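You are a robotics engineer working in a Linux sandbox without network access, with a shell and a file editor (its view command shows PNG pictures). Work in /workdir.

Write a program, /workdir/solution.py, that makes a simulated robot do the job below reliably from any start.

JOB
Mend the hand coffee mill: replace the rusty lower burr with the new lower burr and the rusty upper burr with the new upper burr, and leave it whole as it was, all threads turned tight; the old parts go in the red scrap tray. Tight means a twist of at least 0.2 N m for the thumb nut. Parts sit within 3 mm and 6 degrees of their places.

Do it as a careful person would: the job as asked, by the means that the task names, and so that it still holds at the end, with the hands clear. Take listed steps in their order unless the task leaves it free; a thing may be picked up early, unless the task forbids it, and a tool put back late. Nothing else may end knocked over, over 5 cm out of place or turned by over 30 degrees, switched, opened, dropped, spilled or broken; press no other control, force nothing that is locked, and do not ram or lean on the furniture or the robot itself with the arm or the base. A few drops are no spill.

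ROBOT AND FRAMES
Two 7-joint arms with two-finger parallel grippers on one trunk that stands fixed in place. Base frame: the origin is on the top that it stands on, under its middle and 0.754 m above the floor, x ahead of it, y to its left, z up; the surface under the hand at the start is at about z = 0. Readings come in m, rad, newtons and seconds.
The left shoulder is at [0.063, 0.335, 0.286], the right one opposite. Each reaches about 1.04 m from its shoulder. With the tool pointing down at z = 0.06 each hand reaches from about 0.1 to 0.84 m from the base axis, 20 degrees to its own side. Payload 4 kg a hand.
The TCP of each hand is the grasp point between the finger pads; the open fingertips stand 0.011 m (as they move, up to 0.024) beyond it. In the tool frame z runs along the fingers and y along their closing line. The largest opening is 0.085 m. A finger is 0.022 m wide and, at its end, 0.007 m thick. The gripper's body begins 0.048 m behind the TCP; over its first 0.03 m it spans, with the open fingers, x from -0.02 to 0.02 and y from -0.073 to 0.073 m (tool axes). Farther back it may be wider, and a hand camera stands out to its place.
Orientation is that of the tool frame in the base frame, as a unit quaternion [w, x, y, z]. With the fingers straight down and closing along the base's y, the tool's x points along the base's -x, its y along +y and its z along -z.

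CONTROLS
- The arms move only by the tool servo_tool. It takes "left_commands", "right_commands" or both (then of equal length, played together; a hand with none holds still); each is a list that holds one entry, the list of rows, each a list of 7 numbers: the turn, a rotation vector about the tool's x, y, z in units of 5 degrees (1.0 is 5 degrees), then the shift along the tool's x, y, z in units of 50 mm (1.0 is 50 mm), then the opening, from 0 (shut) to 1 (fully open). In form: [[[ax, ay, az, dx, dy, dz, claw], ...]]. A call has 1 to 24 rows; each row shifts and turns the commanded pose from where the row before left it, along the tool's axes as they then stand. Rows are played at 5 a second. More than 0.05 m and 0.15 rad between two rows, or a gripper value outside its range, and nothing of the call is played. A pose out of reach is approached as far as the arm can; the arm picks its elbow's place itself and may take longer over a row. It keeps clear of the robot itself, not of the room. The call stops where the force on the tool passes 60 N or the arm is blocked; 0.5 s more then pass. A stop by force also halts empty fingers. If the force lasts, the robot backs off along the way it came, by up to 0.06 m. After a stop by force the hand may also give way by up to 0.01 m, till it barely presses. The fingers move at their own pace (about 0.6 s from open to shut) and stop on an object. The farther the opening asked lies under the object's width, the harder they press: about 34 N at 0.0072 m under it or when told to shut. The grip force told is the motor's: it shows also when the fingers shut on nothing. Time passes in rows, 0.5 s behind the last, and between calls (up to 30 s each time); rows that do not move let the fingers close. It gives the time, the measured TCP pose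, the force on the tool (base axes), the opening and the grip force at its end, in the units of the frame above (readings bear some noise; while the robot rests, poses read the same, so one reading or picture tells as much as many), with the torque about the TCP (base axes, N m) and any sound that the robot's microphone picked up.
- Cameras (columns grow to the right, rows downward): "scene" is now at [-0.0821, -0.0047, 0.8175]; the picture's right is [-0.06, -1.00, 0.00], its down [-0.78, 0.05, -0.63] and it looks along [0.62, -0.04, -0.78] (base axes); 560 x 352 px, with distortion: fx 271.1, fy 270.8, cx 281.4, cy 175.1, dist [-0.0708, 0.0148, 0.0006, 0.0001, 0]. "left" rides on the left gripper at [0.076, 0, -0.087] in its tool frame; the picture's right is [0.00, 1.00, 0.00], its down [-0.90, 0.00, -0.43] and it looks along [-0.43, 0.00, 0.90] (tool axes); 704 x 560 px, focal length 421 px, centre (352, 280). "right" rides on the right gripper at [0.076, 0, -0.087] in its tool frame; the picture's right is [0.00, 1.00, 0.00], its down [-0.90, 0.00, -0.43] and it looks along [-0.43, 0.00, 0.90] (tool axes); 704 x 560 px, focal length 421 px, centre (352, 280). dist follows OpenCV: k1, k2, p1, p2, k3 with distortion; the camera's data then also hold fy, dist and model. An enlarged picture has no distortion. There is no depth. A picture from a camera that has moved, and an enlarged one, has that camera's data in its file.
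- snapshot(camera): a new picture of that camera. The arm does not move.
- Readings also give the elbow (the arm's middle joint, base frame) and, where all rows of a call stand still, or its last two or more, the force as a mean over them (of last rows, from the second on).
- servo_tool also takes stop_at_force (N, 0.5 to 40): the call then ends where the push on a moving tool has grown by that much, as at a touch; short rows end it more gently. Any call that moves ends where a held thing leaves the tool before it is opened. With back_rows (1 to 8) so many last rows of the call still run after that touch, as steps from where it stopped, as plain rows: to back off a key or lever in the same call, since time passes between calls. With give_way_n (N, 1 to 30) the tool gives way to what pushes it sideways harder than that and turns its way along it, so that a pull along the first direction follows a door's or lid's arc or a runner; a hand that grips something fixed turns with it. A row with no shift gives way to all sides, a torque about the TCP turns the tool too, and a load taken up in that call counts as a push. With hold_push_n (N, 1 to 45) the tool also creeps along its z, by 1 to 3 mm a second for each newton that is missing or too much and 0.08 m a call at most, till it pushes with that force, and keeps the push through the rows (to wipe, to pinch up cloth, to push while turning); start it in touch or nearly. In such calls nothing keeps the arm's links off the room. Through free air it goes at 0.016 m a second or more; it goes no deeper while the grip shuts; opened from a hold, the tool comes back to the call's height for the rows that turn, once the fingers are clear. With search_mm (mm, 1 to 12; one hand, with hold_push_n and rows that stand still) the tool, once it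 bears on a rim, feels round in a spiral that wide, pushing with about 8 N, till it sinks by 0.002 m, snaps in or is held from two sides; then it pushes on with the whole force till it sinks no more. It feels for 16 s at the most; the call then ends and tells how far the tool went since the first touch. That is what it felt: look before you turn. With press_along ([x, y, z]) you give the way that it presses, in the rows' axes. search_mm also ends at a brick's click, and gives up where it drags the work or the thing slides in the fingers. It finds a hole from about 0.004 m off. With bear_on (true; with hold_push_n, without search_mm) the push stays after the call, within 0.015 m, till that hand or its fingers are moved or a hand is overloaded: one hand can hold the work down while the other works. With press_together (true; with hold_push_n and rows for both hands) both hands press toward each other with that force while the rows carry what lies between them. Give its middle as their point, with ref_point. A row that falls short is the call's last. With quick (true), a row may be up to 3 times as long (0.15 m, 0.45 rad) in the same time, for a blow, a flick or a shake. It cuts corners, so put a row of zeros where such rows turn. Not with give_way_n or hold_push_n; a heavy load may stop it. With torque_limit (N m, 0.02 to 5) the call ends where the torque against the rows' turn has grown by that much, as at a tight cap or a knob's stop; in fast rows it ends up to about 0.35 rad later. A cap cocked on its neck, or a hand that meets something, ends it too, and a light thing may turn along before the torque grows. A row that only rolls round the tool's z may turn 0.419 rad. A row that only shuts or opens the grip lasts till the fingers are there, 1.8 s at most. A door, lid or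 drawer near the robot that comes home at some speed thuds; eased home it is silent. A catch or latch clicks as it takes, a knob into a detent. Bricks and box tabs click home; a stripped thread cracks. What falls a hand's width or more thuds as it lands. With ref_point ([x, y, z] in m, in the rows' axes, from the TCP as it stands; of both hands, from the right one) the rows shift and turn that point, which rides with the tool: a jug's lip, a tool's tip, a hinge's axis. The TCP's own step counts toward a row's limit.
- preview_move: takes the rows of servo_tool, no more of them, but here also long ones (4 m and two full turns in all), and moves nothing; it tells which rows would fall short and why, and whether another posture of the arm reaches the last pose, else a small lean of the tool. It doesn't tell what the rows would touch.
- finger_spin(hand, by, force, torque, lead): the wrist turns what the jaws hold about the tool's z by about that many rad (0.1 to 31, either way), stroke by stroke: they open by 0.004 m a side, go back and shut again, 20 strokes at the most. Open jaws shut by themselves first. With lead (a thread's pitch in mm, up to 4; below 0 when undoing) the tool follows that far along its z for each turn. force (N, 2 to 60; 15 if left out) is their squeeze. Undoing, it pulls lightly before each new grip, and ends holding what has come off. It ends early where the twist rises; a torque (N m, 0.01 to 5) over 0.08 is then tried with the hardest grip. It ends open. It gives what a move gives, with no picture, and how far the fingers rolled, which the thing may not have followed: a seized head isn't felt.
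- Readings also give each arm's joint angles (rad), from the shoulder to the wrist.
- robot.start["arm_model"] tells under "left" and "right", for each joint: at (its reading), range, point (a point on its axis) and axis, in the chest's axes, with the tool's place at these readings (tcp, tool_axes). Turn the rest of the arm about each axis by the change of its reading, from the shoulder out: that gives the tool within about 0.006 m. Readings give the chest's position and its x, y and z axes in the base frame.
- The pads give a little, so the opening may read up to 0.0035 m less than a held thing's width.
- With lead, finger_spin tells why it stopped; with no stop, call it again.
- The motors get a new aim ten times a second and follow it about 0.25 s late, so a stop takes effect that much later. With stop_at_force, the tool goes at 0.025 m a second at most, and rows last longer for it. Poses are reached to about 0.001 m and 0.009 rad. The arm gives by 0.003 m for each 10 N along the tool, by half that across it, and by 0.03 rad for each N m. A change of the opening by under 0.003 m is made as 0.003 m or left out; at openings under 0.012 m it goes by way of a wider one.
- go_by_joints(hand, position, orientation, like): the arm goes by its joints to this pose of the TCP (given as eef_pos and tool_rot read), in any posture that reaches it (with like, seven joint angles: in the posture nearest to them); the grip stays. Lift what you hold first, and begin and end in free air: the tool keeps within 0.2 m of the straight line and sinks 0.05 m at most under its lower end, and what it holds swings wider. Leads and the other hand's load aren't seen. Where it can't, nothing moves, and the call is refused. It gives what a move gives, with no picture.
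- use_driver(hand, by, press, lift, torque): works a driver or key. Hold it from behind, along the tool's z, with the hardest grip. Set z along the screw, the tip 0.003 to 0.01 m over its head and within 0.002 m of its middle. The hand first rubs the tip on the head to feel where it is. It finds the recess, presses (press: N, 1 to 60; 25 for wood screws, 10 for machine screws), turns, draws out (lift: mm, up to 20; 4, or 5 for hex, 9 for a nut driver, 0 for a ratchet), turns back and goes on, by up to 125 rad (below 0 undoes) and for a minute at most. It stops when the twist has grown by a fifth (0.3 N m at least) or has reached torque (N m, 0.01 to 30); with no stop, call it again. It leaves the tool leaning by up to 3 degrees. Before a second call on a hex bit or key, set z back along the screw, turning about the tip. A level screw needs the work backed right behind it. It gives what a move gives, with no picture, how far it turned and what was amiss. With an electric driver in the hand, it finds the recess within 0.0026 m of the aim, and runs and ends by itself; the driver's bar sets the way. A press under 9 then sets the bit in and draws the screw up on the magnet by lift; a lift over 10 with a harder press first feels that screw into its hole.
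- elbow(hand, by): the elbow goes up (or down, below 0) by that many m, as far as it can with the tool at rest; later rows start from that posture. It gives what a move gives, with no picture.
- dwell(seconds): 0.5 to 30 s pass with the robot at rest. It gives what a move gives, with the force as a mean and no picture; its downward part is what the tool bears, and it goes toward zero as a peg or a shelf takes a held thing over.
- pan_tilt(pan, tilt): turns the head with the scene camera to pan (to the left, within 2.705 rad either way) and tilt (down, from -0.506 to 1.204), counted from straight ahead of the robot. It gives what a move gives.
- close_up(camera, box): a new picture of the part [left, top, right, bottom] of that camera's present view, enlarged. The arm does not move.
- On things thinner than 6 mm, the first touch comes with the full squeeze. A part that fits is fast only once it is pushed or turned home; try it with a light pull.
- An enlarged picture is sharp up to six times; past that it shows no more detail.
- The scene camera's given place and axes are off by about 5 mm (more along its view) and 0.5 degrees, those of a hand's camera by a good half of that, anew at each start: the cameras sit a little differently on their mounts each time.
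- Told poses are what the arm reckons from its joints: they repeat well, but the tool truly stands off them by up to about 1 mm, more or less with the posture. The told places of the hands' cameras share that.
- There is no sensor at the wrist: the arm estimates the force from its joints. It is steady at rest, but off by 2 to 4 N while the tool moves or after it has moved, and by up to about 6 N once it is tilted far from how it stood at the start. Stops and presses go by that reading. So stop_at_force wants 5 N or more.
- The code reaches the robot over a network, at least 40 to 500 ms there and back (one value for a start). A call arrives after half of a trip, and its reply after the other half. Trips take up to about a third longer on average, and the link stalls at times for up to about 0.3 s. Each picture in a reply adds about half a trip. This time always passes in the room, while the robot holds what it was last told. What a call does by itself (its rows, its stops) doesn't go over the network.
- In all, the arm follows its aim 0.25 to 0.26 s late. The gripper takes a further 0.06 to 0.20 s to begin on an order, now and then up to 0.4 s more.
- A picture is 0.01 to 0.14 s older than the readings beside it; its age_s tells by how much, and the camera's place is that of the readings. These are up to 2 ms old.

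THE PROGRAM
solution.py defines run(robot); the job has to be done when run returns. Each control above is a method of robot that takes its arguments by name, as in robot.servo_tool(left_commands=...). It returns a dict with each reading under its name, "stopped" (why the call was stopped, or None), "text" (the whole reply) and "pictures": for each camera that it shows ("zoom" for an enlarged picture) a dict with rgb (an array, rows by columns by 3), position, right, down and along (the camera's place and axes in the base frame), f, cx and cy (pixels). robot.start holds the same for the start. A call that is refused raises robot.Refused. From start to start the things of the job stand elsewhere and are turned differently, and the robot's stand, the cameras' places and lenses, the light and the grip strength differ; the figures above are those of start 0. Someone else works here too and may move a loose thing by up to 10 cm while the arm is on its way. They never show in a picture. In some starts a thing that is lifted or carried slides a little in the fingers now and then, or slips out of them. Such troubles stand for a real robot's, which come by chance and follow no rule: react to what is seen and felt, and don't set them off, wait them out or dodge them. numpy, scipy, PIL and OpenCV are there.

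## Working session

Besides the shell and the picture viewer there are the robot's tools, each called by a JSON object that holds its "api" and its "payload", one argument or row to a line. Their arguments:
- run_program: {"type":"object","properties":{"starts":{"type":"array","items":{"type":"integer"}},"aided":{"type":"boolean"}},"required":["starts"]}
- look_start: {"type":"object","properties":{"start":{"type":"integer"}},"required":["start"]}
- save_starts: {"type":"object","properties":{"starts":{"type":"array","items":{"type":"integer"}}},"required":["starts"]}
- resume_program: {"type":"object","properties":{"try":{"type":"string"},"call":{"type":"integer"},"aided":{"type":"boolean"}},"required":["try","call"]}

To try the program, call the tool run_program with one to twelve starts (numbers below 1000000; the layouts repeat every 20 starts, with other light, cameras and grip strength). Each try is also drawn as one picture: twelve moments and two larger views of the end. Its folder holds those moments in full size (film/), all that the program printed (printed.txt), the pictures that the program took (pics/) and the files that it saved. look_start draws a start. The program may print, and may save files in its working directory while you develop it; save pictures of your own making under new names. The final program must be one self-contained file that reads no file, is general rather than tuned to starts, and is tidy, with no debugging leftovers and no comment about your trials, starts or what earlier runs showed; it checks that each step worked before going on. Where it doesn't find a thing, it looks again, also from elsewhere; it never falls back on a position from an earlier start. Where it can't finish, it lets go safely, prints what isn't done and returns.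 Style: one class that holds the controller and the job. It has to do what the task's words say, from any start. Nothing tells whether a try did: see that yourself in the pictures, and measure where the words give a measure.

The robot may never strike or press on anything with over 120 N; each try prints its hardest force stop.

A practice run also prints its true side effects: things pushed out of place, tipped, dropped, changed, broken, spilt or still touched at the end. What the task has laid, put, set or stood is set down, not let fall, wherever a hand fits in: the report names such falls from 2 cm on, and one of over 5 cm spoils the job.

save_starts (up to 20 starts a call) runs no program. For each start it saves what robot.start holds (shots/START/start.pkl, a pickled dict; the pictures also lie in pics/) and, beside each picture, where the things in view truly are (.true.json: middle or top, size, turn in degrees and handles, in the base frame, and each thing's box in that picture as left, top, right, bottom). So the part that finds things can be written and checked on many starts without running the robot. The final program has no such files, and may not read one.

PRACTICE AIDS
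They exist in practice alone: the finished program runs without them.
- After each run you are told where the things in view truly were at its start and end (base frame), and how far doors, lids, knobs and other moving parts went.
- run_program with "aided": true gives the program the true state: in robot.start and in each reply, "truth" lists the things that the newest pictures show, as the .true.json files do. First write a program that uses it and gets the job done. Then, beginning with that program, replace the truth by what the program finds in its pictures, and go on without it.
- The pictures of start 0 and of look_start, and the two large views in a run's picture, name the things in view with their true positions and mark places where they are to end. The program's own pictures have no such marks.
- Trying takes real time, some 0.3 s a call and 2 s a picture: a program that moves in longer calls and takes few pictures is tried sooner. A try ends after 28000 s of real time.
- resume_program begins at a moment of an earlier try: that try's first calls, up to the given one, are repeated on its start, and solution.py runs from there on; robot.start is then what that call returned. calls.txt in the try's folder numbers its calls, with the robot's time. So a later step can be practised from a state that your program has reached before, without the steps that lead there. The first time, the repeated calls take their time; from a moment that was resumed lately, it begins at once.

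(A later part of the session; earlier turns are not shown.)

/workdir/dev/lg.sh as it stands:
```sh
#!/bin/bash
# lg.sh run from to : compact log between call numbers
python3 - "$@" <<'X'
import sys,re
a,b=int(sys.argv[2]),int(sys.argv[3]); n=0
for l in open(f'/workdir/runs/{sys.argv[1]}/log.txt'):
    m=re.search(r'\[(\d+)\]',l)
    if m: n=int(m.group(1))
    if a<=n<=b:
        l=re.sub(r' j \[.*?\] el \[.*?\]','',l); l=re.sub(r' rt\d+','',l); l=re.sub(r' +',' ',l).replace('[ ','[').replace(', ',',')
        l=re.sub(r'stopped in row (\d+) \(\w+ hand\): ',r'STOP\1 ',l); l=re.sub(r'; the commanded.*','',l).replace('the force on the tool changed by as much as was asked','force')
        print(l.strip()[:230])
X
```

```bash
cd /workdir && for r in 1 14 19; do echo == $r; grep "CALIB" runs/012_start$r/log.txt | cut -c1-200; dev/lg.sh 012_start$r 40 330 | grep -E "FIT.*(base|housing|hopper|crank|nut)|lower.feel|thread_on" | cut -c1-190; done
```

```text
== 1
CALIB left [-2.2 -0.8 -3.7] [0.07, -0.07, 0.0] mill [554.9 -30.2  12. ] lean 0.0 yaw -0.0  TRUE [0.555, -0.03, 0.191] [0.164, 0.218] yaw 90.0 tilt 0
CALIB right [-0.5 -1.7  2.3] [0.11, -0.09, -0.01] mill [555.3 -29.7  12. ] lean 0.0 yaw -0.0  TRUE [0.555, -0.03, 0.191] [0.164, 0.218] yaw 90.0 tilt 0
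FIT [40] hopper sup 0.78 col 0.80 [555.3 -33.1 165.1] lean 0.0 yaw 0.0 moved [0.3 -2.3 1.1] TRUE [0.555,-0.03,0.191] [0.164,0.218] yaw 90.0 tilt 0
FIT [40] hopper sup 0.78 col 0.80 [555.3 -33.1 165.1] lean 0.0 yaw 0.0 moved [-0. -0. 1.1] TRUE [0.555,-0.03,0.191] [0.164,0.218] yaw 90.0 tilt 0
FIT [52] thumb nut sup 0.75 col 1.00 [555.1 -29.6 237.7] lean 0.0 yaw 0.0 moved [-0.1 0.1 -0.3] TRUE [0.555,-0.03,0.247] [0.238,0.256] yaw 90.0 tilt 0
FIT [80] thumb nut sup 0.60 col 1.00 [435.4 -139.1 281.9] lean 2.2 yaw 70.3 moved [-0.1 0.5 -0.6] TRUE [0.435,-0.14,0.289] [0.28,0.298] yaw 31.0 tilt 0
[82] t211.3 r lower.feel [435. -141.2 41.7] h69.9 e [0.1 0. 4.4] [-0.2 -0.2 -0.1] F [-0.2,-0.1,0.6] Tz -0.09 w 0.0276 ["STOP14 force
FIT [86] thumb nut sup 0.73 col 1.00 [435.5 -140. 11.4] lean 0.0 yaw 69.9 moved [0.1 -0.2 -0.6] TRUE [0.436,-0.14,0.021] [0.012,0.03] yaw 31.0 tilt 0
FIT [89] crank sup 0.74 col 0.94 [555.2 -29.8 224.2] lean 0.0 yaw -87.8 moved [-0. -0.1 0.2] TRUE [0.553,0.014,0.244] [0.219,0.269] yaw 92.0 tilt 3
FIT [97] crank sup 0.79 col 1.00 [454.9 -309.1 283.5] lean 0.9 yaw -90.4 moved [0.5 0.6 -0.8] TRUE [0.455,-0.265,0.304] [0.279,0.329] yaw 89.0 tilt 3
[99] t247.8 r lower.feel [455.1 -290. 38.7] h-90.3 e [0. -0.7 2.1] [-0. 0. -0.] F [-0.7,-1.0,0.6] Tz 0.0 w 0.014 ["STOP15 force
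FIT [103] crank sup 0.83 col 1.00 [455. -310.5 11.1] lean 0.0 yaw -90.1 moved [-0.2 -0.1 -0.9] TRUE [0.455,-0.267,0.033] [0.009,0.057] yaw 90.0 tilt 2
FIT [116] hopper sup 0.79 col 0.82 [554.7 -30.3 164.2] lean 0.0 yaw 0.0 moved [-0.5 -0.6 0.2] TRUE [0.555,-0.03,0.191] [0.164,0.218] yaw 90.0 tilt 0
FIT [124] hopper sup 0.88 col 0.70 [474.2 180. 275.2] lean 0.3 yaw -90.1 moved [-0.3 -0.1 0. ] TRUE [0.474,0.18,0.302] [0.275,0.329] yaw 90.0 tilt 0
[127] t311.5 l lower.feel [432.2 139.8 77. ] h-89.9 e [0. 0.3 2.8] [-0.1 -0.1 0.1] F [-1.3,1.7,5.9] Tz 0.07 w 0.0044
FIT [131] hopper sup 0.81 col 0.83 [474.7 140. 12.3] lean 0.0 yaw -89.9 moved [-0.2 0.1 0.3] TRUE [0.475,0.14,0.039] [0.012,0.066] yaw 90.0 tilt 0
FIT [135] housing sup 0.73 col 0.47 [555.2 -29.9 103.5] lean 0.1 yaw 0.0 moved [0.5 0.4 -0.5] TRUE [0.555,-0.03,0.139] [0.104,0.174] yaw 90.0 tilt 0
FIT [145] housing sup 0.79 col 0.94 [454.3 389.8 274.1] lean 0.3 yaw -90.1 moved [0.2 -0.5 -0.3] TRUE [0.454,0.39,0.31] [0.274,0.345] yaw 90.0 tilt 0
[148] t356.4 l lower.feel [454.9 255.7 89.3] h-90.0 e [-0.2 -0.6 1.8] [-0.2 -0.1 -0. ] F [-2.5,1.7,-2.8] Tz 0.34 w 0.054 ["STOP14 force
FIT [152] housing sup 0.81 col 0.92 [455. 249. 11.3] lean 0.1 yaw -90.0 moved [-0.2 -0.3 -0.7] TRUE [0.455,0.249,0.047] [0.012,0.082] yaw 90.0 tilt 0
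[168] t398.3 l lower.feel [594.8 190.7 46.5] h-90.3 e [-0.4 0.4 3.7] [0.1 0.2 -0.1] F [-0.9,0.4,-1.0] Tz 0.0 w 0.054 ["STOP15 force
[188] t442.6 l lower.feel [593.9 258.7 47. ] h-90.5 e [-0. -0.4 1.9] [0. 0.1 0. ] F [-0.8,2.4,0.4] Tz 0.11 w 0.054 ["STOP15 force
FIT [204] base sup 0.74 col 0.95 [555.8 -30.1 10.9] lean 0.1 yaw -0.0 moved [0.4 0.1 -1.1] TRUE [0.558,-0.03,0.131] [0.012,0.25] yaw 90.0 tilt 0
[209] t486.6 r lower.feel [552.3 -35.5 150.3] h70.0 e [-0.5 0.9 13.6] [-0.1 0.1 0. ] F [-1.7,-2.9,0.2] Tz -0.43 w 0.0548 ["STOP22 force
[210] t493.6 r put.thread_on [552.2 -36.7 139.5] h70.8 e [-0.6 -0.3 -10.8] [0.4 -0.3 0.8] F [-2.5,-2.6,2.3] Tz -0.39 w 0.0545 ['the right tool went since the first touch: [0.0001,-0.0009,-0.
[211] t495.1 r lower.feel [552.3 -36.6 139.5] h70.8 e [0.1 0.1 3.1] [0. -0. 0.] F [-3.2,-2.8,6.3] Tz -0.36 w 0.0545
FIT [224] base sup 0.72 col 1.00 [555.4 -29.8 11. ] lean 0.1 yaw -0.0 moved [0.5 0.6 -1. ] TRUE [0.558,-0.03,0.131] [0.012,0.25] yaw 90.0 tilt 0
[229] t533.8 r lower.feel [553.3 -35.1 154.6] h70.2 e [0.1 0.5 5.1] [-0.2 0. 0.2] F [-2.4,-3.0,-1.7] Tz -0.24 w 0.0555 ["STOP23 force
FIT [236] housing sup 0.79 col 0.92 [455. 249.4 11.2] lean 0.1 yaw -90.0 moved [-0. 0.4 -0.8] TRUE [0.455,0.249,0.047] [0.012,0.082] yaw 90.0 tilt 0
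FIT [243] base sup 0.63 col 0.67 [555. -30. 11.2] lean 0.0 yaw 0.0 moved [-0.6 -0.6 -0.8] TRUE [0.558,-0.03,0.131] [0.012,0.25] yaw 90.0 tilt 0
FIT [244] housing sup 0.80 col 0.89 [555.6 110.5 276.1] lean 0.3 yaw -90.0 moved [-0.5 0.7 0.6] TRUE [0.556,0.11,0.312] [0.276,0.347] yaw 90.0 tilt 0
[249] t577.7 l lower.feel [556. -25.8 180.4] h-90.1 e [0.6 -0.9 2.6] [0. 0. -0.1] F [-1.4,1.1,0.3] Tz 0.07 w 0.054 ["STOP6 force
FIT [252] housing sup 0.74 col 0.75 [556.3 -31.1 103.7] lean 0.1 yaw -90.1 moved [1.4 -1.1 -0.3] TRUE [0.556,-0.031,0.139] [0.104,0.174] yaw 90.0 tilt 0
FIT [256] hopper sup 0.80 col 0.78 [474.7 140.1 12.2] lean 0.0 yaw -89.9 moved [0. 0.1 0.2] TRUE [0.475,0.14,0.039] [0.012,0.066] yaw 90.0 tilt 0
FIT [263] housing sup 0.83 col 0.53 [555.4 -31.7 103.9] lean 0.2 yaw -90.1 moved [-1. -0.6 -0.1] TRUE [0.556,-0.031,0.139] [0.104,0.174] yaw 90.0 tilt 0
FIT [264] hopper sup 0.89 col 0.81 [555.8 8.8 274.8] lean 0.1 yaw -89.8 moved [-0.6 0.4 -0.1] TRUE [0.556,0.009,0.301] [0.274,0.329] yaw 90.0 tilt 0
[268] t615.4 l lower.feel [513.3 -32.5 228.8] h-89.8 e [0.5 -0.1 4.5] [-0.1 -0.1 0.2] F [0.0,1.9,8.6] Tz 0.02 w 0.0044
FIT [271] hopper sup 0.82 col 0.93 [555.9 -32.7 164.2] lean 0.0 yaw -89.8 moved [0.5 -0.9 0.2] TRUE [0.556,-0.032,0.191] [0.164,0.218] yaw 90.0 tilt 0
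FIT [278] crank sup 0.83 col 1.00 [454.9 -310.3 11.2] lean 0.0 yaw -90.1 moved [-0.1 0.2 -0.8] TRUE [0.455,-0.267,0.033] [0.009,0.057] yaw 90.0 tilt 2
FIT [285] hopper sup 0.83 col 0.97 [556.4 -31.8 164.1] lean 0.0 yaw -89.8 moved [0.5 0.9 0.1] TRUE [0.556,-0.032,0.191] [0.164,0.218] yaw 90.0 tilt 0
FIT [286] crank sup 0.78 col 1.00 [555.3 -31.9 282. ] lean 1.8 yaw -90.3 moved [0.1 -0.2 0. ] TRUE [0.556,0.011,0.305] [0.283,0.328] yaw 90.0 tilt 0
[288] t658.1 r lower.feel [556.3 -11.7 276. ] h-90.3 e [-0. 0.2 27.7] [-0.1 -0. -0.1] F [-0.6,0.3,1.1] Tz -0.02 w 0.014 ["STOP10 force
[289] t665.0 r put.thread_on [554.8 -9. 249.8] h-89.8 e [-1.5 2.9 -26.2] [-0.5 -0.3 0.4] F [0.1,-0.9,1.8] Tz -0.06 w 0.014 ['the right tool went since the first touch: [-0.0016,0.0029,-0.026
[290] t666.2 r lower.feel [554.8 -9. 249.8] h-89.8 e [0. 0. 1.9] [-0.1 -0.1 -0. ] F [-0.3,-1.0,4.5] Tz -0.08 w 0.014
FIT [293] crank sup 0.74 col 0.93 [555.1 -29.7 224.3] lean 0.0 yaw -89.8 moved [-1.2 2. 0.3] TRUE [0.555,0.014,0.245] [0.222,0.268] yaw 90.0 tilt 1
FIT [296] thumb nut sup 0.73 col 1.00 [435.4 -139.9 11.4] lean 0.0 yaw 69.9 moved [-0.2 0. -0.6] TRUE [0.436,-0.14,0.021] [0.012,0.03] yaw 31.0 tilt 0
FIT [303] hopper sup 0.79 col 0.89 [556.2 -31.7 163.7] lean 0.0 yaw -89.8 moved [-0.2 0.1 -0.3] TRUE [0.556,-0.032,0.191] [0.164,0.218] yaw 90.0 tilt 0
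FIT [304] thumb nut sup 0.72 col 1.00 [555.7 -32.6 281.5] lean 0.4 yaw 69.9 moved [-0.6 -1.5 -0.8] TRUE [0.556,-0.032,0.292] [0.283,0.301] yaw 31.0 tilt 0
[306] t700.6 r lower.feel [556.7 -30.2 276.2] h69.9 e [-0. 0.1 8.4] [-0.2 0.2 -0.1] F [-0.5,-0.2,0.8] Tz -0.1 w 0.0276 ["STOP11 force
[307] t703.9 r put.thread_on [555. -30.2 269.8] h69.9 e [-1.7 0.1 -6.4] [-0.4 0.3 -0.1] F [-1.7,0.0,-0.1] Tz -0.13 w 0.0276 ['the right tool went since the first touch: [-0.0014,0.0,-0.0061]
[308] t704.9 r lower.feel [555. -30.2 269.8] h69.8 e [0. 0. 1.3] [0.2 -0. -0.1] F [-1.2,-0.2,1.6] Tz -0.15 w 0.0276
FIT [311] thumb nut sup 0.76 col 1.00 [554.8 -29.4 242.6] lean 0.0 yaw 69.8 moved [-1.4 2.2 -0.4] TRUE [0.555,-0.03,0.252] [0.243,0.261] yaw 31.0 tilt 0
== 14
CALIB left [ 4.4  0.3 -0.7] [-0.06, 0.13, -0.0] mill [505.  20.  12.] lean 0.0 yaw -0.0  TRUE [0.505, 0.02, 0.191] [0.164, 0.218] yaw 90.0 tilt 0
CALIB right [ 1.4 -1.5  5. ] [0.1, 0.02, 0.0] mill [505.2  19.9  12. ] lean 0.0 yaw -0.0  TRUE [0.505, 0.02, 0.191] [0.164, 0.218] yaw 90.0 tilt 0
FIT [42] hopper sup 0.86 col 0.76 [502.6 16.7 167.4] lean 0.0 yaw 0.0 moved [-2. -4.8 3.4] TRUE [0.505,0.02,0.191] [0.164,0.218] yaw 90.0 tilt 0
FIT [42] hopper sup 0.86 col 0.76 [502.6 16.7 167.4] lean 0.1 yaw 0.0 moved [-0. -0. 3.4] TRUE [0.505,0.02,0.191] [0.164,0.218] yaw 90.0 tilt 0
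FIT [54] thumb nut sup 0.77 col 1.00 [505.1 19.7 237.3] lean 0.0 yaw 0.0 moved [-0.2 -0.1 -0.7] TRUE [0.505,0.02,0.247] [0.238,0.256] yaw 90.0 tilt 0
FIT [82] thumb nut sup 0.68 col 1.00 [385.4 -90.4 280.4] lean 0.6 yaw 70.3 moved [0.2 -0. -2.3] TRUE [0.385,-0.09,0.29] [0.281,0.299] yaw 31.0 tilt 0
[84] t186.5 r lower.feel [384.7 -90.3 41.2] h69.8 e [-0. -0.3 2.1] [0. 0.2 -0.2] F [-0.6,-0.3,0.9] Tz 0.13 w 0.0276 ["STOP15 force
FIT [88] thumb nut sup 0.77 col 1.00 [384.5 -90.6 11.4] lean 0.0 yaw 69.8 moved [-0.6 -0.1 -0.6] TRUE [0.385,-0.09,0.021] [0.012,0.03] yaw 31.0 tilt 0
FIT [91] crank sup 0.81 col 0.94 [505.4 20. 224. ] lean 0.0 yaw -87.9 moved [0.2 0.1 -0. ] TRUE [0.503,0.064,0.244] [0.219,0.269] yaw 92.0 tilt 3
FIT [99] crank sup 0.84 col 1.00 [405.3 -260.4 283.1] lean 0.6 yaw -89.8 moved [0.3 0.3 -0.3] TRUE [0.405,-0.215,0.303] [0.279,0.328] yaw 90.0 tilt 3
[101] t216.8 r lower.feel [405.2 -239.3 39.5] h-90.2 e [0.3 0.1 3.5] [-0.1 0.1 -0.2] F [-0.6,0.3,1.3] Tz 0.26 w 0.014 ["STOP14 force
FIT [105] crank sup 0.89 col 1.00 [405.5 -260.4 11.2] lean 0.0 yaw -90.1 moved [0.1 -0.4 -0.8] TRUE [0.405,-0.216,0.033] [0.009,0.057] yaw 90.0 tilt 2
FIT [118] hopper sup 0.89 col 0.88 [505. 20.4 164.1] lean 0.0 yaw -0.0 moved [-0.3 0.5 0.1] TRUE [0.505,0.02,0.191] [0.164,0.218] yaw 90.0 tilt 0
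FIT [126] hopper sup 0.92 col 0.74 [424.3 230. 275.1] lean 0.1 yaw -89.8 moved [-0.3 -0. 0. ] TRUE [0.425,0.23,0.302] [0.275,0.329] yaw 91.0 tilt 0
[129] t273.1 l lower.feel [383.2 190.2 77.4] h-89.8 e [0.8 -0.1 2.7] [-0.1 0. 0.2] F [-1.0,-0.5,1.5] Tz -0.03 w 0.0044 ["STOP15 force
FIT [133] hopper sup 0.90 col 0.80 [425.8 190.5 12.1] lean 0.0 yaw -89.8 moved [0. 0.2 0.1] TRUE [0.426,0.19,0.039] [0.012,0.066] yaw 91.0 tilt 0
FIT [137] housing sup 0.82 col 0.41 [504.1 20.4 103.3] lean 0.1 yaw -0.0 moved [-0.9 -0.1 -0.7] TRUE [0.505,0.02,0.139] [0.104,0.174] yaw 91.0 tilt 0
FIT [147] housing sup 0.81 col 0.95 [424.4 439.9 274.6] lean 0.3 yaw -89.9 moved [-0.6 0.4 -1. ] TRUE [0.425,0.44,0.31] [0.275,0.345] yaw 91.0 tilt 0
[150] t312.3 l lower.feel [424.9 306.9 89.6] h-89.9 e [0.6 -0.1 2.9] [0.1 -0.1 0.1] F [2.9,0.5,-3.6] Tz -0.25 w 0.054 ["STOP15 force
FIT [154] housing sup 0.85 col 0.88 [424.7 300.2 11.3] lean 0.1 yaw -89.9 moved [-0.1 -0.2 -0.7] TRUE [0.425,0.3,0.047] [0.012,0.082] yaw 91.0 tilt 0
[170] t349.5 l lower.feel [544.7 241.9 47.1] h-89.8 e [-0.2 0.3 3.3] [-0.2 0. -0.1] F [0.5,-1.4,-3.5] Tz 0.17 w 0.054 ["STOP15 force
[190] t387.6 l lower.feel [544.9 309.5 47.2] h-89.8 e [0.5 0.4 3.3] [0. 0.2 0.1] F [1.8,-0.7,-2.1] Tz -0.12 w 0.054 ["STOP15 force
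FIT [207] base sup 0.66 col 0.95 [504.8 18.4 11.4] lean 0.1 yaw 0.0 moved [0.3 -1.6 -0.6] TRUE [0.508,0.02,0.131] [0.012,0.25] yaw 90.0 tilt 0
[212] t425.5 r lower.feel [503.6 14.1 229.4] h70.0 e [0.5 1.8 94. ] [0.2 -0.2 -0. ] F [-1.4,0.8,-2.5] Tz 0.08 w 0.056 ["STOP4 force
[213] t438.1 r put.thread_on [503.3 13.8 150.2] h70.1 e [0.2 1.5 -79.2] [0.2 -0.1 0.1] F [-1.9,4.3,0.6] Tz 0.0 w 0.056
[214] t440.6 r lower.feel [503.8 14.2 138.6] h70.1 e [0.5 0.4 2.8] [0. -0.3 0. ] F [-1.6,1.7,4.5] Tz 0.1 w 0.056
FIT [227] base sup 0.65 col 1.00 [505.1 18.9 10.4] lean 0.2 yaw 0.0 moved [-1. -0.4 -1.6] TRUE [0.508,0.02,0.131] [0.012,0.25] yaw 90.0 tilt 0
[233] t476.6 r lower.feel [503.6 15.2 152.3] h69.9 e [0.6 2. 2.5] [-0.1 -0.1 -0.1] F [-1.2,-3.1,3.2] Tz 0.11 w 0.0556
FIT [240] housing sup 0.84 col 0.88 [424.7 300.2 11.2] lean 0.1 yaw -89.9 moved [-0. 0.1 -0.8] TRUE [0.425,0.3,0.047] [0.012,0.082] yaw 91.0 tilt 0
FIT [247] base sup 0.60 col 0.67 [504.6 20.4 11. ] lean 0.0 yaw 0.0 moved [-1. 0.3 -1. ] TRUE [0.508,0.02,0.131] [0.012,0.25] yaw 90.0 tilt 0
FIT [248] housing sup 0.81 col 0.89 [506.3 159.6 274.7] lean 0.2 yaw -90.0 moved [-0.4 0.8 0. ] TRUE [0.507,0.159,0.311] [0.275,0.346] yaw 91.0 tilt 0
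[253] t516.6 l lower.feel [506.1 24.4 180.6] h-90.0 e [1.2 -1.5 2.3] [-0.1 0.1 -0. ] F [2.2,0.3,-2.7] Tz -0.14 w 0.054 ["STOP6 force
FIT [256] housing sup 0.81 col 0.72 [505.3 18.7 103.3] lean 0.1 yaw -90.0 moved [0.7 -1.6 -0.7] TRUE [0.506,0.019,0.139] [0.104,0.174] yaw 91.0 tilt 0
FIT [260] hopper sup 0.89 col 0.77 [425.7 190.5 12.2] lean 0.0 yaw -89.8 moved [-0.1 0. 0.2] TRUE [0.426,0.19,0.039] [0.012,0.066] yaw 91.0 tilt 0
FIT [267] housing sup 0.85 col 0.51 [506.2 19.1 103.5] lean 0.1 yaw -90.0 moved [0.9 0.3 -0.5] TRUE [0.506,0.019,0.139] [0.104,0.174] yaw 91.0 tilt 0
FIT [268] hopper sup 0.93 col 0.58 [504.5 60.1 274.5] lean 0.2 yaw -89.8 moved [-0.5 0.3 -0.4] TRUE [0.505,0.06,0.301] [0.274,0.329] yaw 91.0 tilt 0
[272] t549.3 l lower.feel [464. 19.2 229.9] h-89.8 e [0.3 0.6 2.5] [0.1 0. 0.2] F [-0.7,0.7,4.1] Tz 0.17 w 0.0044
FIT [275] hopper sup 0.90 col 0.82 [506.6 19.7 164.5] lean 0.0 yaw -89.8 moved [0.4 0.7 0.5] TRUE [0.507,0.019,0.191] [0.164,0.218] yaw 91.0 tilt 0
FIT [282] crank sup 0.88 col 1.00 [405.1 -260.2 11.1] lean 0.0 yaw -90.1 moved [-0.4 0.2 -0.9] TRUE [0.405,-0.216,0.033] [0.009,0.057] yaw 90.0 tilt 2
FIT [289] hopper sup 0.93 col 0.87 [507.3 19.3 163.9] lean 0.0 yaw -89.8 moved [0.7 -0.5 -0.1] TRUE [0.507,0.019,0.191] [0.164,0.218] yaw 91.0 tilt 0
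FIT [290] crank sup 0.85 col 1.00 [506.3 19.7 281.8] lean 1.8 yaw -90.2 moved [0.6 -0.4 0.1] TRUE [0.506,0.063,0.305] [0.283,0.327] yaw 90.0 tilt 0
[292] t590.2 r lower.feel [505.6 39.7 250.1] h-90.2 e [-1.1 0.1 1.6] [-0. 0. -0.2] F [-2.0,2.5,3.0] Tz 0.1 w 0.014 ["STOP23 force
FIT [295] crank sup 0.82 col 0.94 [505.3 19.6 224.1] lean 0.0 yaw -91.1 moved [-2. 0.3 0.1] TRUE [0.506,0.064,0.244] [0.22,0.269] yaw 89.0 tilt 3
FIT [298] thumb nut sup 0.76 col 1.00 [384.6 -90.6 11.5] lean 0.0 yaw 69.8 moved [0.1 -0. -0.5] TRUE [0.385,-0.09,0.021] [0.012,0.03] yaw 31.0 tilt 0
FIT [305] hopper sup 0.86 col 0.89 [507.1 19.6 164.1] lean 0.0 yaw -89.8 moved [-0.2 0.3 0.1] TRUE [0.507,0.019,0.191] [0.164,0.218] yaw 91.0 tilt 0
FIT [306] thumb nut sup 0.77 col 1.00 [506.5 18.6 281.6] lean 0.3 yaw 70.1 moved [-0.2 -0.7 -1. ] TRUE [0.507,0.02,0.292] [0.283,0.301] yaw 31.0 tilt 0
[308] t619.4 r lower.feel [506. 19.5 275.3] h70.0 e [-1.1 -0.2 7.1] [-0.2 0. 0.1] F [-0.9,1.0,1.4] Tz 0.11 w 0.0276 ["STOP11 force
FIT [311] thumb nut sup 0.77 col 1.00 [505.1 19.8 242.4] lean 0.0 yaw 70.1 moved [-2. 0.2 -0.6] TRUE [0.505,0.02,0.252] [0.243,0.261] yaw 24.0 tilt 0
== 19
CALIB left [-0.5  0.8 -1.6] [-0.02, -0.02, 0.0] mill [505.4  19.4  12. ] lean 0.0 yaw -0.0  TRUE [0.505, 0.02, 0.191] [0.164, 0.218] yaw 90.0 tilt 0
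CALIB right [ 0.2 -2.   1.5] [0.12, -0.01, -0.0] mill [505.4  19.7  12. ] lean 0.0 yaw -0.0  TRUE [0.505, 0.02, 0.191] [0.164, 0.218] yaw 90.0 tilt 0
FIT [40] hopper sup 0.82 col 0.89 [504.3 16.9 164.1] lean 0.1 yaw 0.0 moved [0. -1.9 0.1] TRUE [0.505,0.02,0.191] [0.164,0.218] yaw 90.0 tilt 0
FIT [40] hopper sup 0.82 col 0.89 [504.3 16.9 164.1] lean 0.1 yaw 0.0 moved [-0. -0. 0.1] TRUE [0.505,0.02,0.191] [0.164,0.218] yaw 90.0 tilt 0
FIT [51] thumb nut sup 0.77 col 1.00 [505.4 20. 237.4] lean 0.0 yaw -0.0 moved [-0. 0.2 -0.6] TRUE [0.505,0.02,0.247] [0.238,0.256] yaw 90.0 tilt 0
FIT [79] thumb nut sup 0.67 col 1.00 [384.8 -90.8 280. ] lean 0.6 yaw 70.0 moved [-0.4 -0.6 -2.1] TRUE [0.385,-0.09,0.29] [0.281,0.299] yaw 30.0 tilt 0
[81] t199.8 r lower.feel [386.3 -89.7 40.8] h70.2 e [0.7 -0.2 1.3] [0.2 0.1 0.2] F [-0.2,-0.8,1.8] Tz 0.04 w 0.028
FIT [85] thumb nut sup 0.76 col 1.00 [386.4 -90.4 11.4] lean 0.0 yaw 70.2 moved [0.3 -0. -0.6] TRUE [0.386,-0.09,0.021] [0.012,0.03] yaw 30.0 tilt 0
FIT [88] crank sup 0.79 col 0.94 [505.5 19.5 224.1] lean 0.0 yaw -88.2 moved [0.1 -0.2 0.1] TRUE [0.503,0.064,0.244] [0.219,0.269] yaw 92.0 tilt 3
FIT [96] crank sup 0.80 col 1.00 [405.7 -260.1 283.3] lean 1.2 yaw -90.4 moved [0.8 0.2 -0.9] TRUE [0.405,-0.215,0.304] [0.279,0.328] yaw 90.0 tilt 3
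[98] t233.6 r lower.feel [405.2 -239.4 38.9] h-90.4 e [0.1 0.3 2.5] [-0.2 -0.2 0.1] F [-0.6,0.1,0.6] Tz 0.02 w 0.014 ["STOP15 force
FIT [102] crank sup 0.87 col 1.00 [405.3 -259.9 11.2] lean 0.0 yaw -90.5 moved [-0.3 0.2 -0.8] TRUE [0.405,-0.216,0.033] [0.009,0.057] yaw 90.0 tilt 2
FIT [115] hopper sup 0.92 col 0.73 [505.5 19. 163.8] lean 0.1 yaw -0.0 moved [0.1 -0.7 -0.2] TRUE [0.505,0.02,0.191] [0.164,0.218] yaw 90.0 tilt 0
FIT [123] hopper sup 0.93 col 0.75 [425.3 228.7 274.9] lean 0.4 yaw -89.9 moved [-0.1 -0.8 -0.2] TRUE [0.425,0.229,0.302] [0.274,0.329] yaw 89.0 tilt 0
[126] t293.4 l lower.feel [382.4 189.1 77.5] h-89.8 e [-0.2 -0.2 2.1] [-0.1 -0.2 0.2] F [0.6,0.6,2.6] Tz 0.1 w 0.0043 ["STOP14 force
FIT [130] hopper sup 0.92 col 0.76 [425.5 189.4 11.9] lean 0.1 yaw -89.8 moved [-0.1 0.7 -0.1] TRUE [0.425,0.19,0.039] [0.012,0.066] yaw 90.0 tilt 0
FIT [134] housing sup 0.85 col 0.43 [505.9 18.7 103.1] lean 0.1 yaw -0.0 moved [0.4 -0.3 -0.9] TRUE [0.505,0.02,0.139] [0.104,0.174] yaw 90.0 tilt 0
FIT [144] housing sup 0.85 col 0.94 [426.7 438.8 273.7] lean 0.3 yaw -90.0 moved [0.2 0.3 -0.8] TRUE [0.426,0.439,0.31] [0.275,0.345] yaw 90.0 tilt 0
[147] t336.1 l lower.feel [427.1 304.3 89.4] h-89.9 e [0.9 0.3 1.3] [-0.2 -0.3 0.1] F [-0.7,1.5,-1.6] Tz 0.26 w 0.054 ["STOP14 force
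FIT [151] housing sup 0.88 col 0.88 [427.7 298.7 10.8] lean 0.1 yaw -89.9 moved [0.5 -0.2 -1.2] TRUE [0.427,0.299,0.047] [0.012,0.082] yaw 90.0 tilt 0
[167] t374.9 l lower.feel [546.7 242.2 47. ] h-90.2 e [-0. 0.4 3.6] [-0.1 0. -0. ] F [-1.9,1.4,-0.3] Tz 0.25 w 0.054 ["STOP15 force
[187] t416.5 l lower.feel [547.2 305.3 46.9] h-90.1 e [-0.1 -1. 2.9] [0.2 0.1 -0.3] F [0.7,1.9,0.6] Tz 0.04 w 0.054 ["STOP15 force
FIT [203] base sup 0.73 col 0.95 [505.6 18.9 10.3] lean 0.2 yaw 0.0 moved [-0.9 0.3 -1.7] TRUE [0.508,0.02,0.131] [0.012,0.25] yaw 90.0 tilt 0
[207] t453.8 r lower.feel [504.2 13.9 245.8] h70.1 e [0.5 0.9 109.9] [-0. -0.1 0.1] F [1.6,-0.5,-1.7] Tz 0.24 w 0.0552 ["STOP22 force
[208] t466.6 r put.thread_on [503.6 13.6 165.4] h70.1 e [-0.1 0.6 -80.4] [-0.1 0. 0.1] F [-0.5,2.5,-1.4] Tz 0.12 w 0.0552
[209] t470.1 r lower.feel [504.1 14.1 138.9] h70.1 e [0.5 0.5 3.2] [0.1 -0. 0. ] F [-0.6,-1.3,1.3] Tz 0.24 w 0.0552 ["STOP13 force
FIT [222] base sup 0.68 col 0.95 [505.6 18.9 10.3] lean 0.2 yaw 0.0 moved [-0. -0.6 -1.7] TRUE [0.508,0.02,0.131] [0.012,0.25] yaw 90.0 tilt 0
[226] t502.4 r lower.feel [505. 14.5 246.7] h70.1 e [0.7 1. 97.8] [0. 0.1 0.1] F [-0.4,-0.9,-0.9] Tz 0.06 w 0.0556 ["STOP21 force
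[227] t511.1 r put.thread_on [503.5 15.1 166.3] h68.9 e [-0.8 1.6 -80.4] [-0.3 -1.3 -1.1] F [0.8,-0.5,-3.1] Tz 0.06 w 0.0556 ['the right tool went since the first touch: [-0.0009,0.0005,-0.0
[228] t514.4 r lower.feel [503.4 15.2 152.8] h68.9 e [-0.1 0.1 4. ] [-0. 0. 0.] F [2.1,-1.8,-2.4] Tz 0.23 w 0.0556 ["STOP12 force
FIT [235] housing sup 0.88 col 0.88 [427.5 298.5 11.2] lean 0.1 yaw -89.9 moved [-0.1 -0.1 -0.8] TRUE [0.427,0.299,0.047] [0.012,0.082] yaw 90.0 tilt 0
FIT [242] base sup 0.59 col 0.67 [506.6 18.7 11.2] lean 0.0 yaw 0.0 moved [1.2 -1.3 -0.8] TRUE [0.508,0.02,0.131] [0.012,0.25] yaw 90.0 tilt 0
FIT [243] housing sup 0.87 col 0.89 [505.9 160.5 274.6] lean 0.2 yaw -90.0 moved [-0.1 0.7 -0.1] TRUE [0.506,0.161,0.311] [0.276,0.346] yaw 90.0 tilt 0
[248] t556.4 l lower.feel [506.5 23.7 180.4] h-90.0 e [-0.6 -0.8 2.2] [-0.2 -0. -0. ] F [-1.2,2.2,3.9] Tz 0.24 w 0.054
FIT [251] housing sup 0.85 col 0.75 [506.5 17.5 103.3] lean 0.1 yaw -90.0 moved [-0.1 -1.3 -0.7] TRUE [0.506,0.018,0.139] [0.104,0.174] yaw 90.0 tilt 0
FIT [255] hopper sup 0.92 col 0.69 [425.7 189.2 12.3] lean 0.1 yaw -89.8 moved [0.2 -0.2 0.3] TRUE [0.425,0.19,0.039] [0.012,0.066] yaw 90.0 tilt 0
FIT [262] housing sup 0.87 col 0.50 [505.9 16.9 103.6] lean 0.2 yaw -90.0 moved [-0.6 -0.5 -0.4] TRUE [0.506,0.018,0.139] [0.104,0.174] yaw 90.0 tilt 0
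FIT [263] hopper sup 0.94 col 0.62 [505.6 57.7 274.8] lean 0.4 yaw -90.2 moved [-0.7 0.6 -0.4] TRUE [0.506,0.058,0.302] [0.275,0.329] yaw 90.0 tilt 0
[267] t591.9 l lower.feel [463.4 16.3 229.1] h-90.1 e [-0.2 0.2 2.9] [-0.1 -0.2 -0.1] F [-0.6,1.8,3.9] Tz 0.16 w 0.0043 ["STOP18 force
FIT [270] hopper sup 0.92 col 0.78 [506.2 16.4 164. ] lean 0.1 yaw -90.1 moved [0.3 -0.5 0. ] TRUE [0.506,0.017,0.191] [0.164,0.218] yaw 90.0 tilt 0
FIT [277] crank sup 0.87 col 1.00 [405.4 -259.8 11.2] lean 0.0 yaw -90.5 moved [0.2 0.1 -0.8] TRUE [0.405,-0.216,0.033] [0.009,0.057] yaw 90.0 tilt 2
FIT [284] hopper sup 0.90 col 0.99 [506.7 17.4 164.2] lean 0.0 yaw -90.1 moved [0.5 1. 0.2] TRUE [0.506,0.017,0.191] [0.164,0.218] yaw 90.0 tilt 0
FIT [285] crank sup 0.80 col 1.00 [506.5 17.2 282.4] lean 1.5 yaw -90.5 moved [0.4 0.3 0.1] TRUE [0.506,0.061,0.306] [0.283,0.328] yaw 90.0 tilt 0
[287] t631.8 r lower.feel [506. 36.5 275.2] h-90.5 e [-0.6 -0.3 26.6] [-0. -0.2 -0. ] F [-0.2,0.6,2.4] Tz 0.08 w 0.014 ["STOP9 force
[288] t638.8 r put.thread_on [505.3 40.1 248.8] h-90.2 e [-1.3 3.3 -26.4] [-0.1 -0.7 0.3] F [-0.2,0.5,1.3] Tz 0.0 w 0.014 ['the right tool went since the first touch: [-0.0008,0.0037,-0.0264
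[289] t639.9 r lower.feel [505.3 40.1 248.8] h-90.2 e [0. 0. 1.6] [-0.2 0. -0. ] F [-0.2,0.4,3.8] Tz 0.0 w 0.014
FIT [292] crank sup 0.79 col 0.94 [505.5 19.4 224.4] lean 0.0 yaw -90.6 moved [-1.2 2. 0.4] TRUE [0.505,0.064,0.245] [0.222,0.268] yaw 90.0 tilt 1
FIT [295] thumb nut sup 0.77 col 1.00 [386.5 -90.1 11.5] lean 0.0 yaw 70.2 moved [0.1 0.2 -0.5] TRUE [0.386,-0.09,0.021] [0.012,0.03] yaw 30.0 tilt 0
FIT [302] hopper sup 0.82 col 0.89 [506.9 17.3 163.9] lean 0.0 yaw -90.1 moved [0.2 -0.1 -0.1] TRUE [0.506,0.017,0.191] [0.164,0.218] yaw 90.0 tilt 0
FIT [303] thumb nut sup 0.77 col 1.00 [506.8 16.7 281.5] lean 0.4 yaw 70.1 moved [-0.4 -1.5 -0.8] TRUE [0.507,0.018,0.292] [0.283,0.301] yaw 30.0 tilt 0
[305] t672.8 r lower.feel [506.5 19.4 275.6] h70.1 e [-0.8 0.8 7.7] [0.1 0. 0.1] F [-0.5,-0.6,1.4] Tz 0.03 w 0.0276 ["STOP11 force
[306] t676.2 r put.thread_on [505.4 19.4 269.2] h70.1 e [-1.9 0.8 -6.4] [0.2 0.4 0.1] F [-0.1,0.0,1.0] Tz 0.08 w 0.0276 ['the right tool went since the first touch: [-0.0012,0.0001,-0.0061]'
[307] t677.1 r lower.feel [505.4 19.4 269.2] h70.1 e [0. 0. 1.2] [0. -0. -0.] F [-0.1,-0.5,2.8] Tz 0.09 w 0.0276
FIT [310] thumb nut sup 0.76 col 1.00 [505.5 19.5 242.5] lean 0.0 yaw 70.1 moved [-1.4 2.2 -0.5] TRUE [0.505,0.02,0.252] [0.243,0.261] yaw 31.0 tilt 0
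```

```bash
cd /workdir && for r in 0 1 14 19; do echo == $r; dev/lg.sh 012_start$r 312 520 | grep -A1 -E "stroke.roll.*w 0.02" | grep -v "^--" | sed -E 's/ e \[[^]]*\] \[[^]]*\]//' | cut -c1-150; done; grep -l finger_spin runs/*/calls.txt
```

```text
== 0
[315] t765.3 r stroke.roll [503.9 19.8 269.2] h-110.2 F [1.1,3.6,0.1] Tz -0.02 w 0.0276
[316] t766.9 r stroke.fingers [503.9 18.7 269.3] h-110.2 F [0.1,2.1,0.1] Tz 0.0 w 0.042
[319] t779.5 r stroke.roll [504.1 20.1 267.6] h-109.7 F [0.9,1.5,1.3] Tz 0.01 w 0.0276
[320] t780.9 r stroke.fingers [504.2 18.6 268. ] h-109.8 F [-0.2,0.7,-0.1] Tz -0.04 w 0.042
[323] t794.2 r stroke.roll [504. 20.3 266.7] h-109.9 F [2.1,1.5,0.1] Tz 0.04 w 0.0276
[324] t795.7 r stroke.fingers [503.9 19.1 267. ] h-110.0 F [-0.6,0.7,0.3] Tz 0.02 w 0.042
[327] t808.4 r stroke.roll [503.9 20. 265.3] h-110.2 F [2.0,3.5,1.1] Tz 0.1 w 0.0276
[328] t809.8 r stroke.fingers [503.9 19. 265.1] h-110.2 F [-1.1,0.6,-0.2] Tz 0.11 w 0.0416
[331] t823.1 r stroke.roll [503.7 20.3 264.4] h-4.4 F [-0.6,2.1,-0.7] Tz -0.13 w 0.0276 ['STOP10 the torque grew by the amount asked
[332] t824.3 r twist.roll [503.7 20.3 264.4] h-4.7 F [-0.5,0.1,-0.5] Tz 0.29 w 0.0276
[353] t855.5 r stroke.roll [503.2 20.2 264.2] h186.5 F [0.5,0.2,0.2] Tz -0.02 w 0.0276 ['STOP2 the torque grew by the amount asked
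[354] t856.7 r twist.roll [503.2 20. 264.2] h186.2 F [0.7,-0.2,-0.1] Tz 0.54 w 0.0276
[375] t884.9 r stroke.roll [502.9 20.1 262.8] h186.1 F [-1.4,2.8,0.1] Tz -0.23 w 0.0276 ['STOP2 the torque grew by the amount asked
[376] t886.9 r twist.roll [502.9 20.1 262.8] h185.6 F [0.5,1.8,-0.7] Tz 0.28 w 0.0276
[397] t916.6 r stroke.roll [502.6 19.9 262.9] h183.8 F [-2.9,1.3,-0.2] Tz -0.18 w 0.0276 ['STOP2 the torque grew by the amount asked
[398] t918.6 r twist.roll [502.6 19.9 262.9] h183.4 F [-1.0,1.8,-3.1] Tz 0.21 w 0.0276
[419] t947.6 r stroke.roll [502.3 19.9 262.9] h183.0 F [-1.4,-0.3,-0.1] Tz -0.29 w 0.0276 ['STOP2 the torque grew by the amount asked
[420] t948.7 r twist.roll [502.4 19.9 262.9] h183.1 F [1.2,0.1,0.0] Tz 0.31 w 0.0276
[441] t977.2 r stroke.roll [502.2 19.8 262.8] h183.1 F [-1.0,0.2,0.4] Tz -0.37 w 0.0276 ['STOP2 the torque grew by the amount asked
[442] t978.4 r twist.roll [502.2 19.9 262.8] h183.4 F [0.4,0.6,0.5] Tz 0.2 w 0.0276
[463] t1006.7 r stroke.roll [502.1 19.7 262.4] h185.0 F [0.1,-0.5,-0.6] Tz -0.42 w 0.0276 ['STOP2 the torque grew by the amount asked
[464] t1007.9 r twist.roll [502.1 19.8 262.5] h185.2 F [0.8,0.3,-0.6] Tz 0.23 w 0.0276
[485] t1036.3 r stroke.roll [502.2 19.8 262.3] h186.0 F [1.1,1.4,0.8] Tz -0.37 w 0.0276 ['STOP2 the torque grew by the amount asked
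[486] t1037.5 r twist.roll [502.2 19.8 262.3] h186.1 F [1.4,1.1,0.8] Tz 0.27 w 0.0276
== 1
[317] t723.7 r stroke.roll [555.4 -28.7 269.4] h-110.0 F [-1.1,3.6,0.7] Tz 0.05 w 0.0276
[318] t725.4 r stroke.fingers [555.4 -28.7 269.6] h-110.0 F [-0.7,-0.1,0.0] Tz 0.08 w 0.0416
[321] t737.8 r stroke.roll [555.5 -29.3 268.1] h-110.2 F [-2.6,3.2,1.2] Tz -0.06 w 0.0276
[322] t739.6 r stroke.fingers [555.5 -29.4 268.1] h-110.2 F [-1.1,-0.1,0.8] Tz -0.11 w 0.0416
[325] t754.8 r stroke.roll [555.4 -29.1 267.1] h-110.0 F [-1.0,3.7,0.3] Tz 0.05 w 0.0276
[326] t756.5 r stroke.fingers [555.4 -29.2 267.2] h-110.2 F [0.8,-0.7,0.1] Tz 0.06 w 0.0416
[329] t769.7 r stroke.roll [555.7 -29.2 265.4] h-110.2 F [-2.3,4.4,0.5] Tz -0.02 w 0.0276
[330] t771.4 r stroke.fingers [555.8 -29.2 265.4] h-110.4 F [-0.3,-0.6,0.3] Tz -0.01 w 0.0416
[333] t782.5 r stroke.roll [554.7 -30.7 264.6] h50.4 F [-0.1,-0.2,1.1] Tz -0.02 w 0.0276 ['STOP8 the torque grew by the amount asked
[334] t783.5 r twist.roll [554.7 -30.7 264.6] h49.0 F [-0.7,0.6,0.0] Tz 0.0 w 0.0276
[355] t813.5 r stroke.roll [555.8 -30.8 264.8] h130.6 F [-0.2,-0.4,-0.3] Tz -0.49 w 0.0276 ['STOP4 the torque grew by the amount asked
[356] t814.6 r twist.roll [555.8 -30.8 264.8] h130.4 F [2.3,-2.8,-0.8] Tz 0.22 w 0.0276
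[377] t841.3 r stroke.roll [554.8 -30.3 264.8] h183.3 F [-1.4,0.7,1.1] Tz -0.35 w 0.0276 ['STOP2 the torque grew by the amount asked
[378] t842.4 r twist.roll [554.8 -30.3 264.9] h183.4 F [-0.2,0.4,0.6] Tz 0.12 w 0.0276
[399] t868.2 r stroke.roll [555. -29.9 265.1] h184.7 F [-1.2,-0.4,0.9] Tz -0.63 w 0.0276 ['STOP2 the torque grew by the amount asked
[400] t869.2 r twist.roll [555. -29.9 265.1] h185.0 F [-0.4,-0.4,1.2] Tz 0.11 w 0.0276
[421] t895.8 r stroke.roll [554.6 -30.2 265.5] h185.8 F [-0.2,0.7,-0.1] Tz -0.6 w 0.0276 ['STOP2 the torque grew by the amount asked
[422] t896.8 r twist.roll [554.6 -30.2 265.5] h186.1 F [0.2,-0.3,0.4] Tz 0.13 w 0.0276
[443] t922.8 r stroke.roll [554.7 -30. 265.6] h178.3 F [-0.8,0.8,0.0] Tz -0.39 w 0.0276 ['STOP2 the torque grew by the amount asked
[444] t923.9 r twist.roll [554.7 -29.9 265.6] h178.3 F [0.6,0.9,0.2] Tz 0.29 w 0.0276
[465] t949.8 r stroke.roll [554.8 -30. 265.6] h187.8 F [-0.8,1.1,0.0] Tz -0.54 w 0.0276 ['STOP1 the torque grew by the amount asked
[466] t950.9 r twist.roll [554.8 -30.1 265.6] h187.8 F [-0.4,0.5,-0.1] Tz 0.16 w 0.0276
[487] t976.8 r stroke.roll [554.6 -30.1 266. ] h177.8 F [-0.3,0.3,-0.1] Tz -0.36 w 0.0276 ['STOP2 the torque grew by the amount asked
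[488] t977.9 r twist.roll [554.6 -30.1 266. ] h177.8 F [0.9,-0.4,0.7] Tz 0.22 w 0.0276
== 14
[317] t638.9 r stroke.roll [506. 21.2 270.1] h-110.0 F [-2.4,1.9,-0.1] Tz 0.04 w 0.028
[318] t639.8 r stroke.fingers [507. 19.2 269. ] h-110.0 F [-0.7,0.2,0.9] Tz 0.12 w 0.042
[321] t651.9 r stroke.roll [506.1 20.8 268.2] h-110.2 F [-2.9,0.6,0.6] Tz 0.07 w 0.028
[322] t653.2 r stroke.fingers [507.1 19.9 268.3] h-110.2 F [-1.7,1.4,-0.2] Tz 0.07 w 0.042
[325] t668.1 r stroke.roll [506.3 21. 267.2] h-110.0 F [-2.2,-0.2,1.4] Tz -0.01 w 0.028
[326] t669.3 r stroke.fingers [507.1 19.8 266.1] h-110.0 F [-0.7,0.6,1.1] Tz 0.1 w 0.042
[329] t684.1 r stroke.roll [506.3 21. 266.2] h-110.0 F [-2.6,2.9,0.5] Tz -0.02 w 0.028
[330] t685.3 r stroke.fingers [506.8 19.3 265.1] h-110.0 F [-0.5,1.8,0.8] Tz 0.12 w 0.042
[333] t696.3 r stroke.roll [505.8 19.9 264.2] h-5.0 F [-0.1,-0.1,0.1] Tz -0.25 w 0.028 ['STOP10 the torque grew by the amount asked
[334] t697.1 r twist.roll [505.8 19.9 264.2] h-5.3 F [-0.1,-0.6,0.6] Tz 0.39 w 0.028
[355] t722.0 r stroke.roll [505.5 20. 264.1] h186.7 F [-1.3,1.7,0.3] Tz -0.34 w 0.0276 ['STOP2 the torque grew by the amount asked
[356] t722.8 r twist.roll [505.4 20. 264.1] h186.4 F [-0.5,0.6,0.5] Tz 0.32 w 0.0276
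[377] t744.2 r stroke.roll [504.8 19.8 263.4] h177.1 F [-1.7,0.6,0.4] Tz -0.11 w 0.0276 ['STOP2 the torque grew by the amount asked
[378] t744.9 r twist.roll [504.8 19.8 263.4] h177.0 F [-2.9,-0.2,0.3] Tz 0.51 w 0.0276
[399] t766.6 r stroke.roll [505.1 19.6 263.4] h187.2 F [-0.5,0.4,-0.7] Tz -0.5 w 0.0276 ['STOP1 the torque grew by the amount asked
[400] t768.1 r twist.roll [505.1 19.7 263.4] h186.7 F [0.5,0.3,-3.0] Tz 0.14 w 0.0276
[421] t788.7 r stroke.roll [504.6 19.7 263.5] h180.8 F [-2.3,1.7,0.1] Tz -0.44 w 0.0276 ['STOP2 the torque grew by the amount asked
[422] t789.4 r twist.roll [504.6 19.7 263.5] h180.9 F [-3.3,1.1,0.6] Tz 0.2 w 0.0276
[443] t809.3 r stroke.roll [505.2 20.1 263.2] h178.1 F [0.4,1.8,0.9] Tz -0.33 w 0.0276 ['STOP2 the torque grew by the amount asked
[444] t810.0 r twist.roll [505.2 20.1 263.2] h178.1 F [1.1,2.4,0.9] Tz 0.35 w 0.0276
[465] t829.9 r stroke.roll [505.2 20. 262.9] h185.7 F [0.5,1.7,-1.0] Tz -0.31 w 0.0276 ['STOP2 the torque grew by the amount asked
[466] t830.7 r twist.roll [505.1 20. 262.9] h185.4 F [1.2,0.9,-1.5] Tz 0.37 w 0.0276
[487] t850.9 r stroke.roll [505.3 19.9 262.8] h184.8 F [-1.5,1.6,0.2] Tz -0.46 w 0.0276 ['STOP2 the torque grew by the amount asked
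[488] t851.8 r twist.roll [505.3 19.9 262.8] h184.6 F [-0.3,1.6,0.2] Tz 0.27 w 0.0276
== 19
[316] t695.2 r stroke.roll [505.5 20.3 270.4] h-109.8 F [-1.0,3.6,1.6] Tz 0.02 w 0.0276
[317] t696.7 r stroke.fingers [505.5 20.3 270.5] h-110.0 F [0.4,-0.9,1.2] Tz 0.08 w 0.042
[320] t711.1 r stroke.roll [505.7 20.4 268.5] h-109.8 F [-1.0,3.9,1.3] Tz 0.03 w 0.0276
[321] t712.7 r stroke.fingers [505.7 20.4 268.6] h-110.0 F [0.3,-0.4,0.8] Tz -0.03 w 0.042
[324] t724.7 r stroke.roll [506.1 20. 266.8] h-110.0 F [-2.4,3.4,1.6] Tz -0.05 w 0.0276
[325] t726.2 r stroke.fingers [506.2 19.9 266.9] h-110.2 F [-0.3,-0.6,0.7] Tz -0.06 w 0.042
[328] t740.9 r stroke.roll [505.8 20.2 266.8] h-109.8 F [-2.0,4.1,1.0] Tz 0.09 w 0.0276
[329] t742.5 r stroke.fingers [505.9 20.1 266.9] h-110.0 F [0.2,-0.4,0.4] Tz 0.01 w 0.042
[332] t756.1 r stroke.roll [505. 19.4 265.6] h-3.6 F [0.0,2.7,1.3] Tz -0.29 w 0.0276 ['STOP10 the torque grew by the amount asked
[333] t757.0 r twist.roll [505. 19.4 265.6] h-4.1 F [-0.6,0.8,1.0] Tz 0.11 w 0.0276
[354] t783.5 r stroke.roll [504.3 19.3 265.2] h186.3 F [0.9,0.7,0.0] Tz -0.31 w 0.0276 ['STOP2 the torque grew by the amount asked
[355] t784.4 r twist.roll [504.4 19.4 265.2] h186.2 F [-0.4,-0.5,0.4] Tz 0.24 w 0.0276
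[376] t807.3 r stroke.roll [504.9 19.2 264.8] h187.6 F [-0.1,0.2,0.1] Tz -0.26 w 0.0276 ['STOP1 the torque grew by the amount asked
[377] t808.2 r twist.roll [504.9 19.2 264.8] h187.5 F [0.9,0.5,-0.1] Tz 0.35 w 0.0276
[398] t831.1 r stroke.roll [504.3 19.2 264.6] h184.7 F [-2.9,-1.3,-0.6] Tz -0.35 w 0.0276 ['STOP2 the torque grew by the amount asked
[399] t832.0 r twist.roll [504.4 19.3 264.6] h184.5 F [-2.4,-1.4,-0.6] Tz 0.25 w 0.0276
[420] t855.8 r stroke.roll [505.1 19.3 263.6] h179.9 F [-0.4,0.7,-1.4] Tz -0.3 w 0.0276 ['STOP2 the torque grew by the amount asked
[421] t856.8 r twist.roll [505.1 19.3 263.6] h179.9 F [0.4,0.4,-1.5] Tz 0.45 w 0.0276
[442] t879.9 r stroke.roll [505.4 19.3 263.6] h186.3 F [-0.7,0.1,-0.1] Tz -0.43 w 0.0276 ['STOP2 the torque grew by the amount asked
[443] t880.8 r twist.roll [505.4 19.3 263.6] h185.8 F [0.0,-0.3,-0.4] Tz 0.23 w 0.0276
[464] t904.3 r stroke.roll [505.9 19.3 263.2] h185.7 F [-0.5,0.0,-0.3] Tz -0.4 w 0.0276 ['STOP2 the torque grew by the amount asked
[465] t905.2 r twist.roll [505.9 19.3 263.2] h185.6 F [0.3,-0.2,0.0] Tz 0.21 w 0.0276
[486] t928.1 r stroke.roll [505.5 19.4 263. ] h186.7 F [0.1,0.2,-1.1] Tz -0.36 w 0.0276 ['STOP1 the torque grew by the amount asked
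[487] t929.1 r twist.roll [505.5 19.4 263. ] h187.0 F [0.6,-0.7,-0.8] Tz 0.23 w 0.0276
runs/003_start0/calls.txt
runs/004_start0/calls.txt
```

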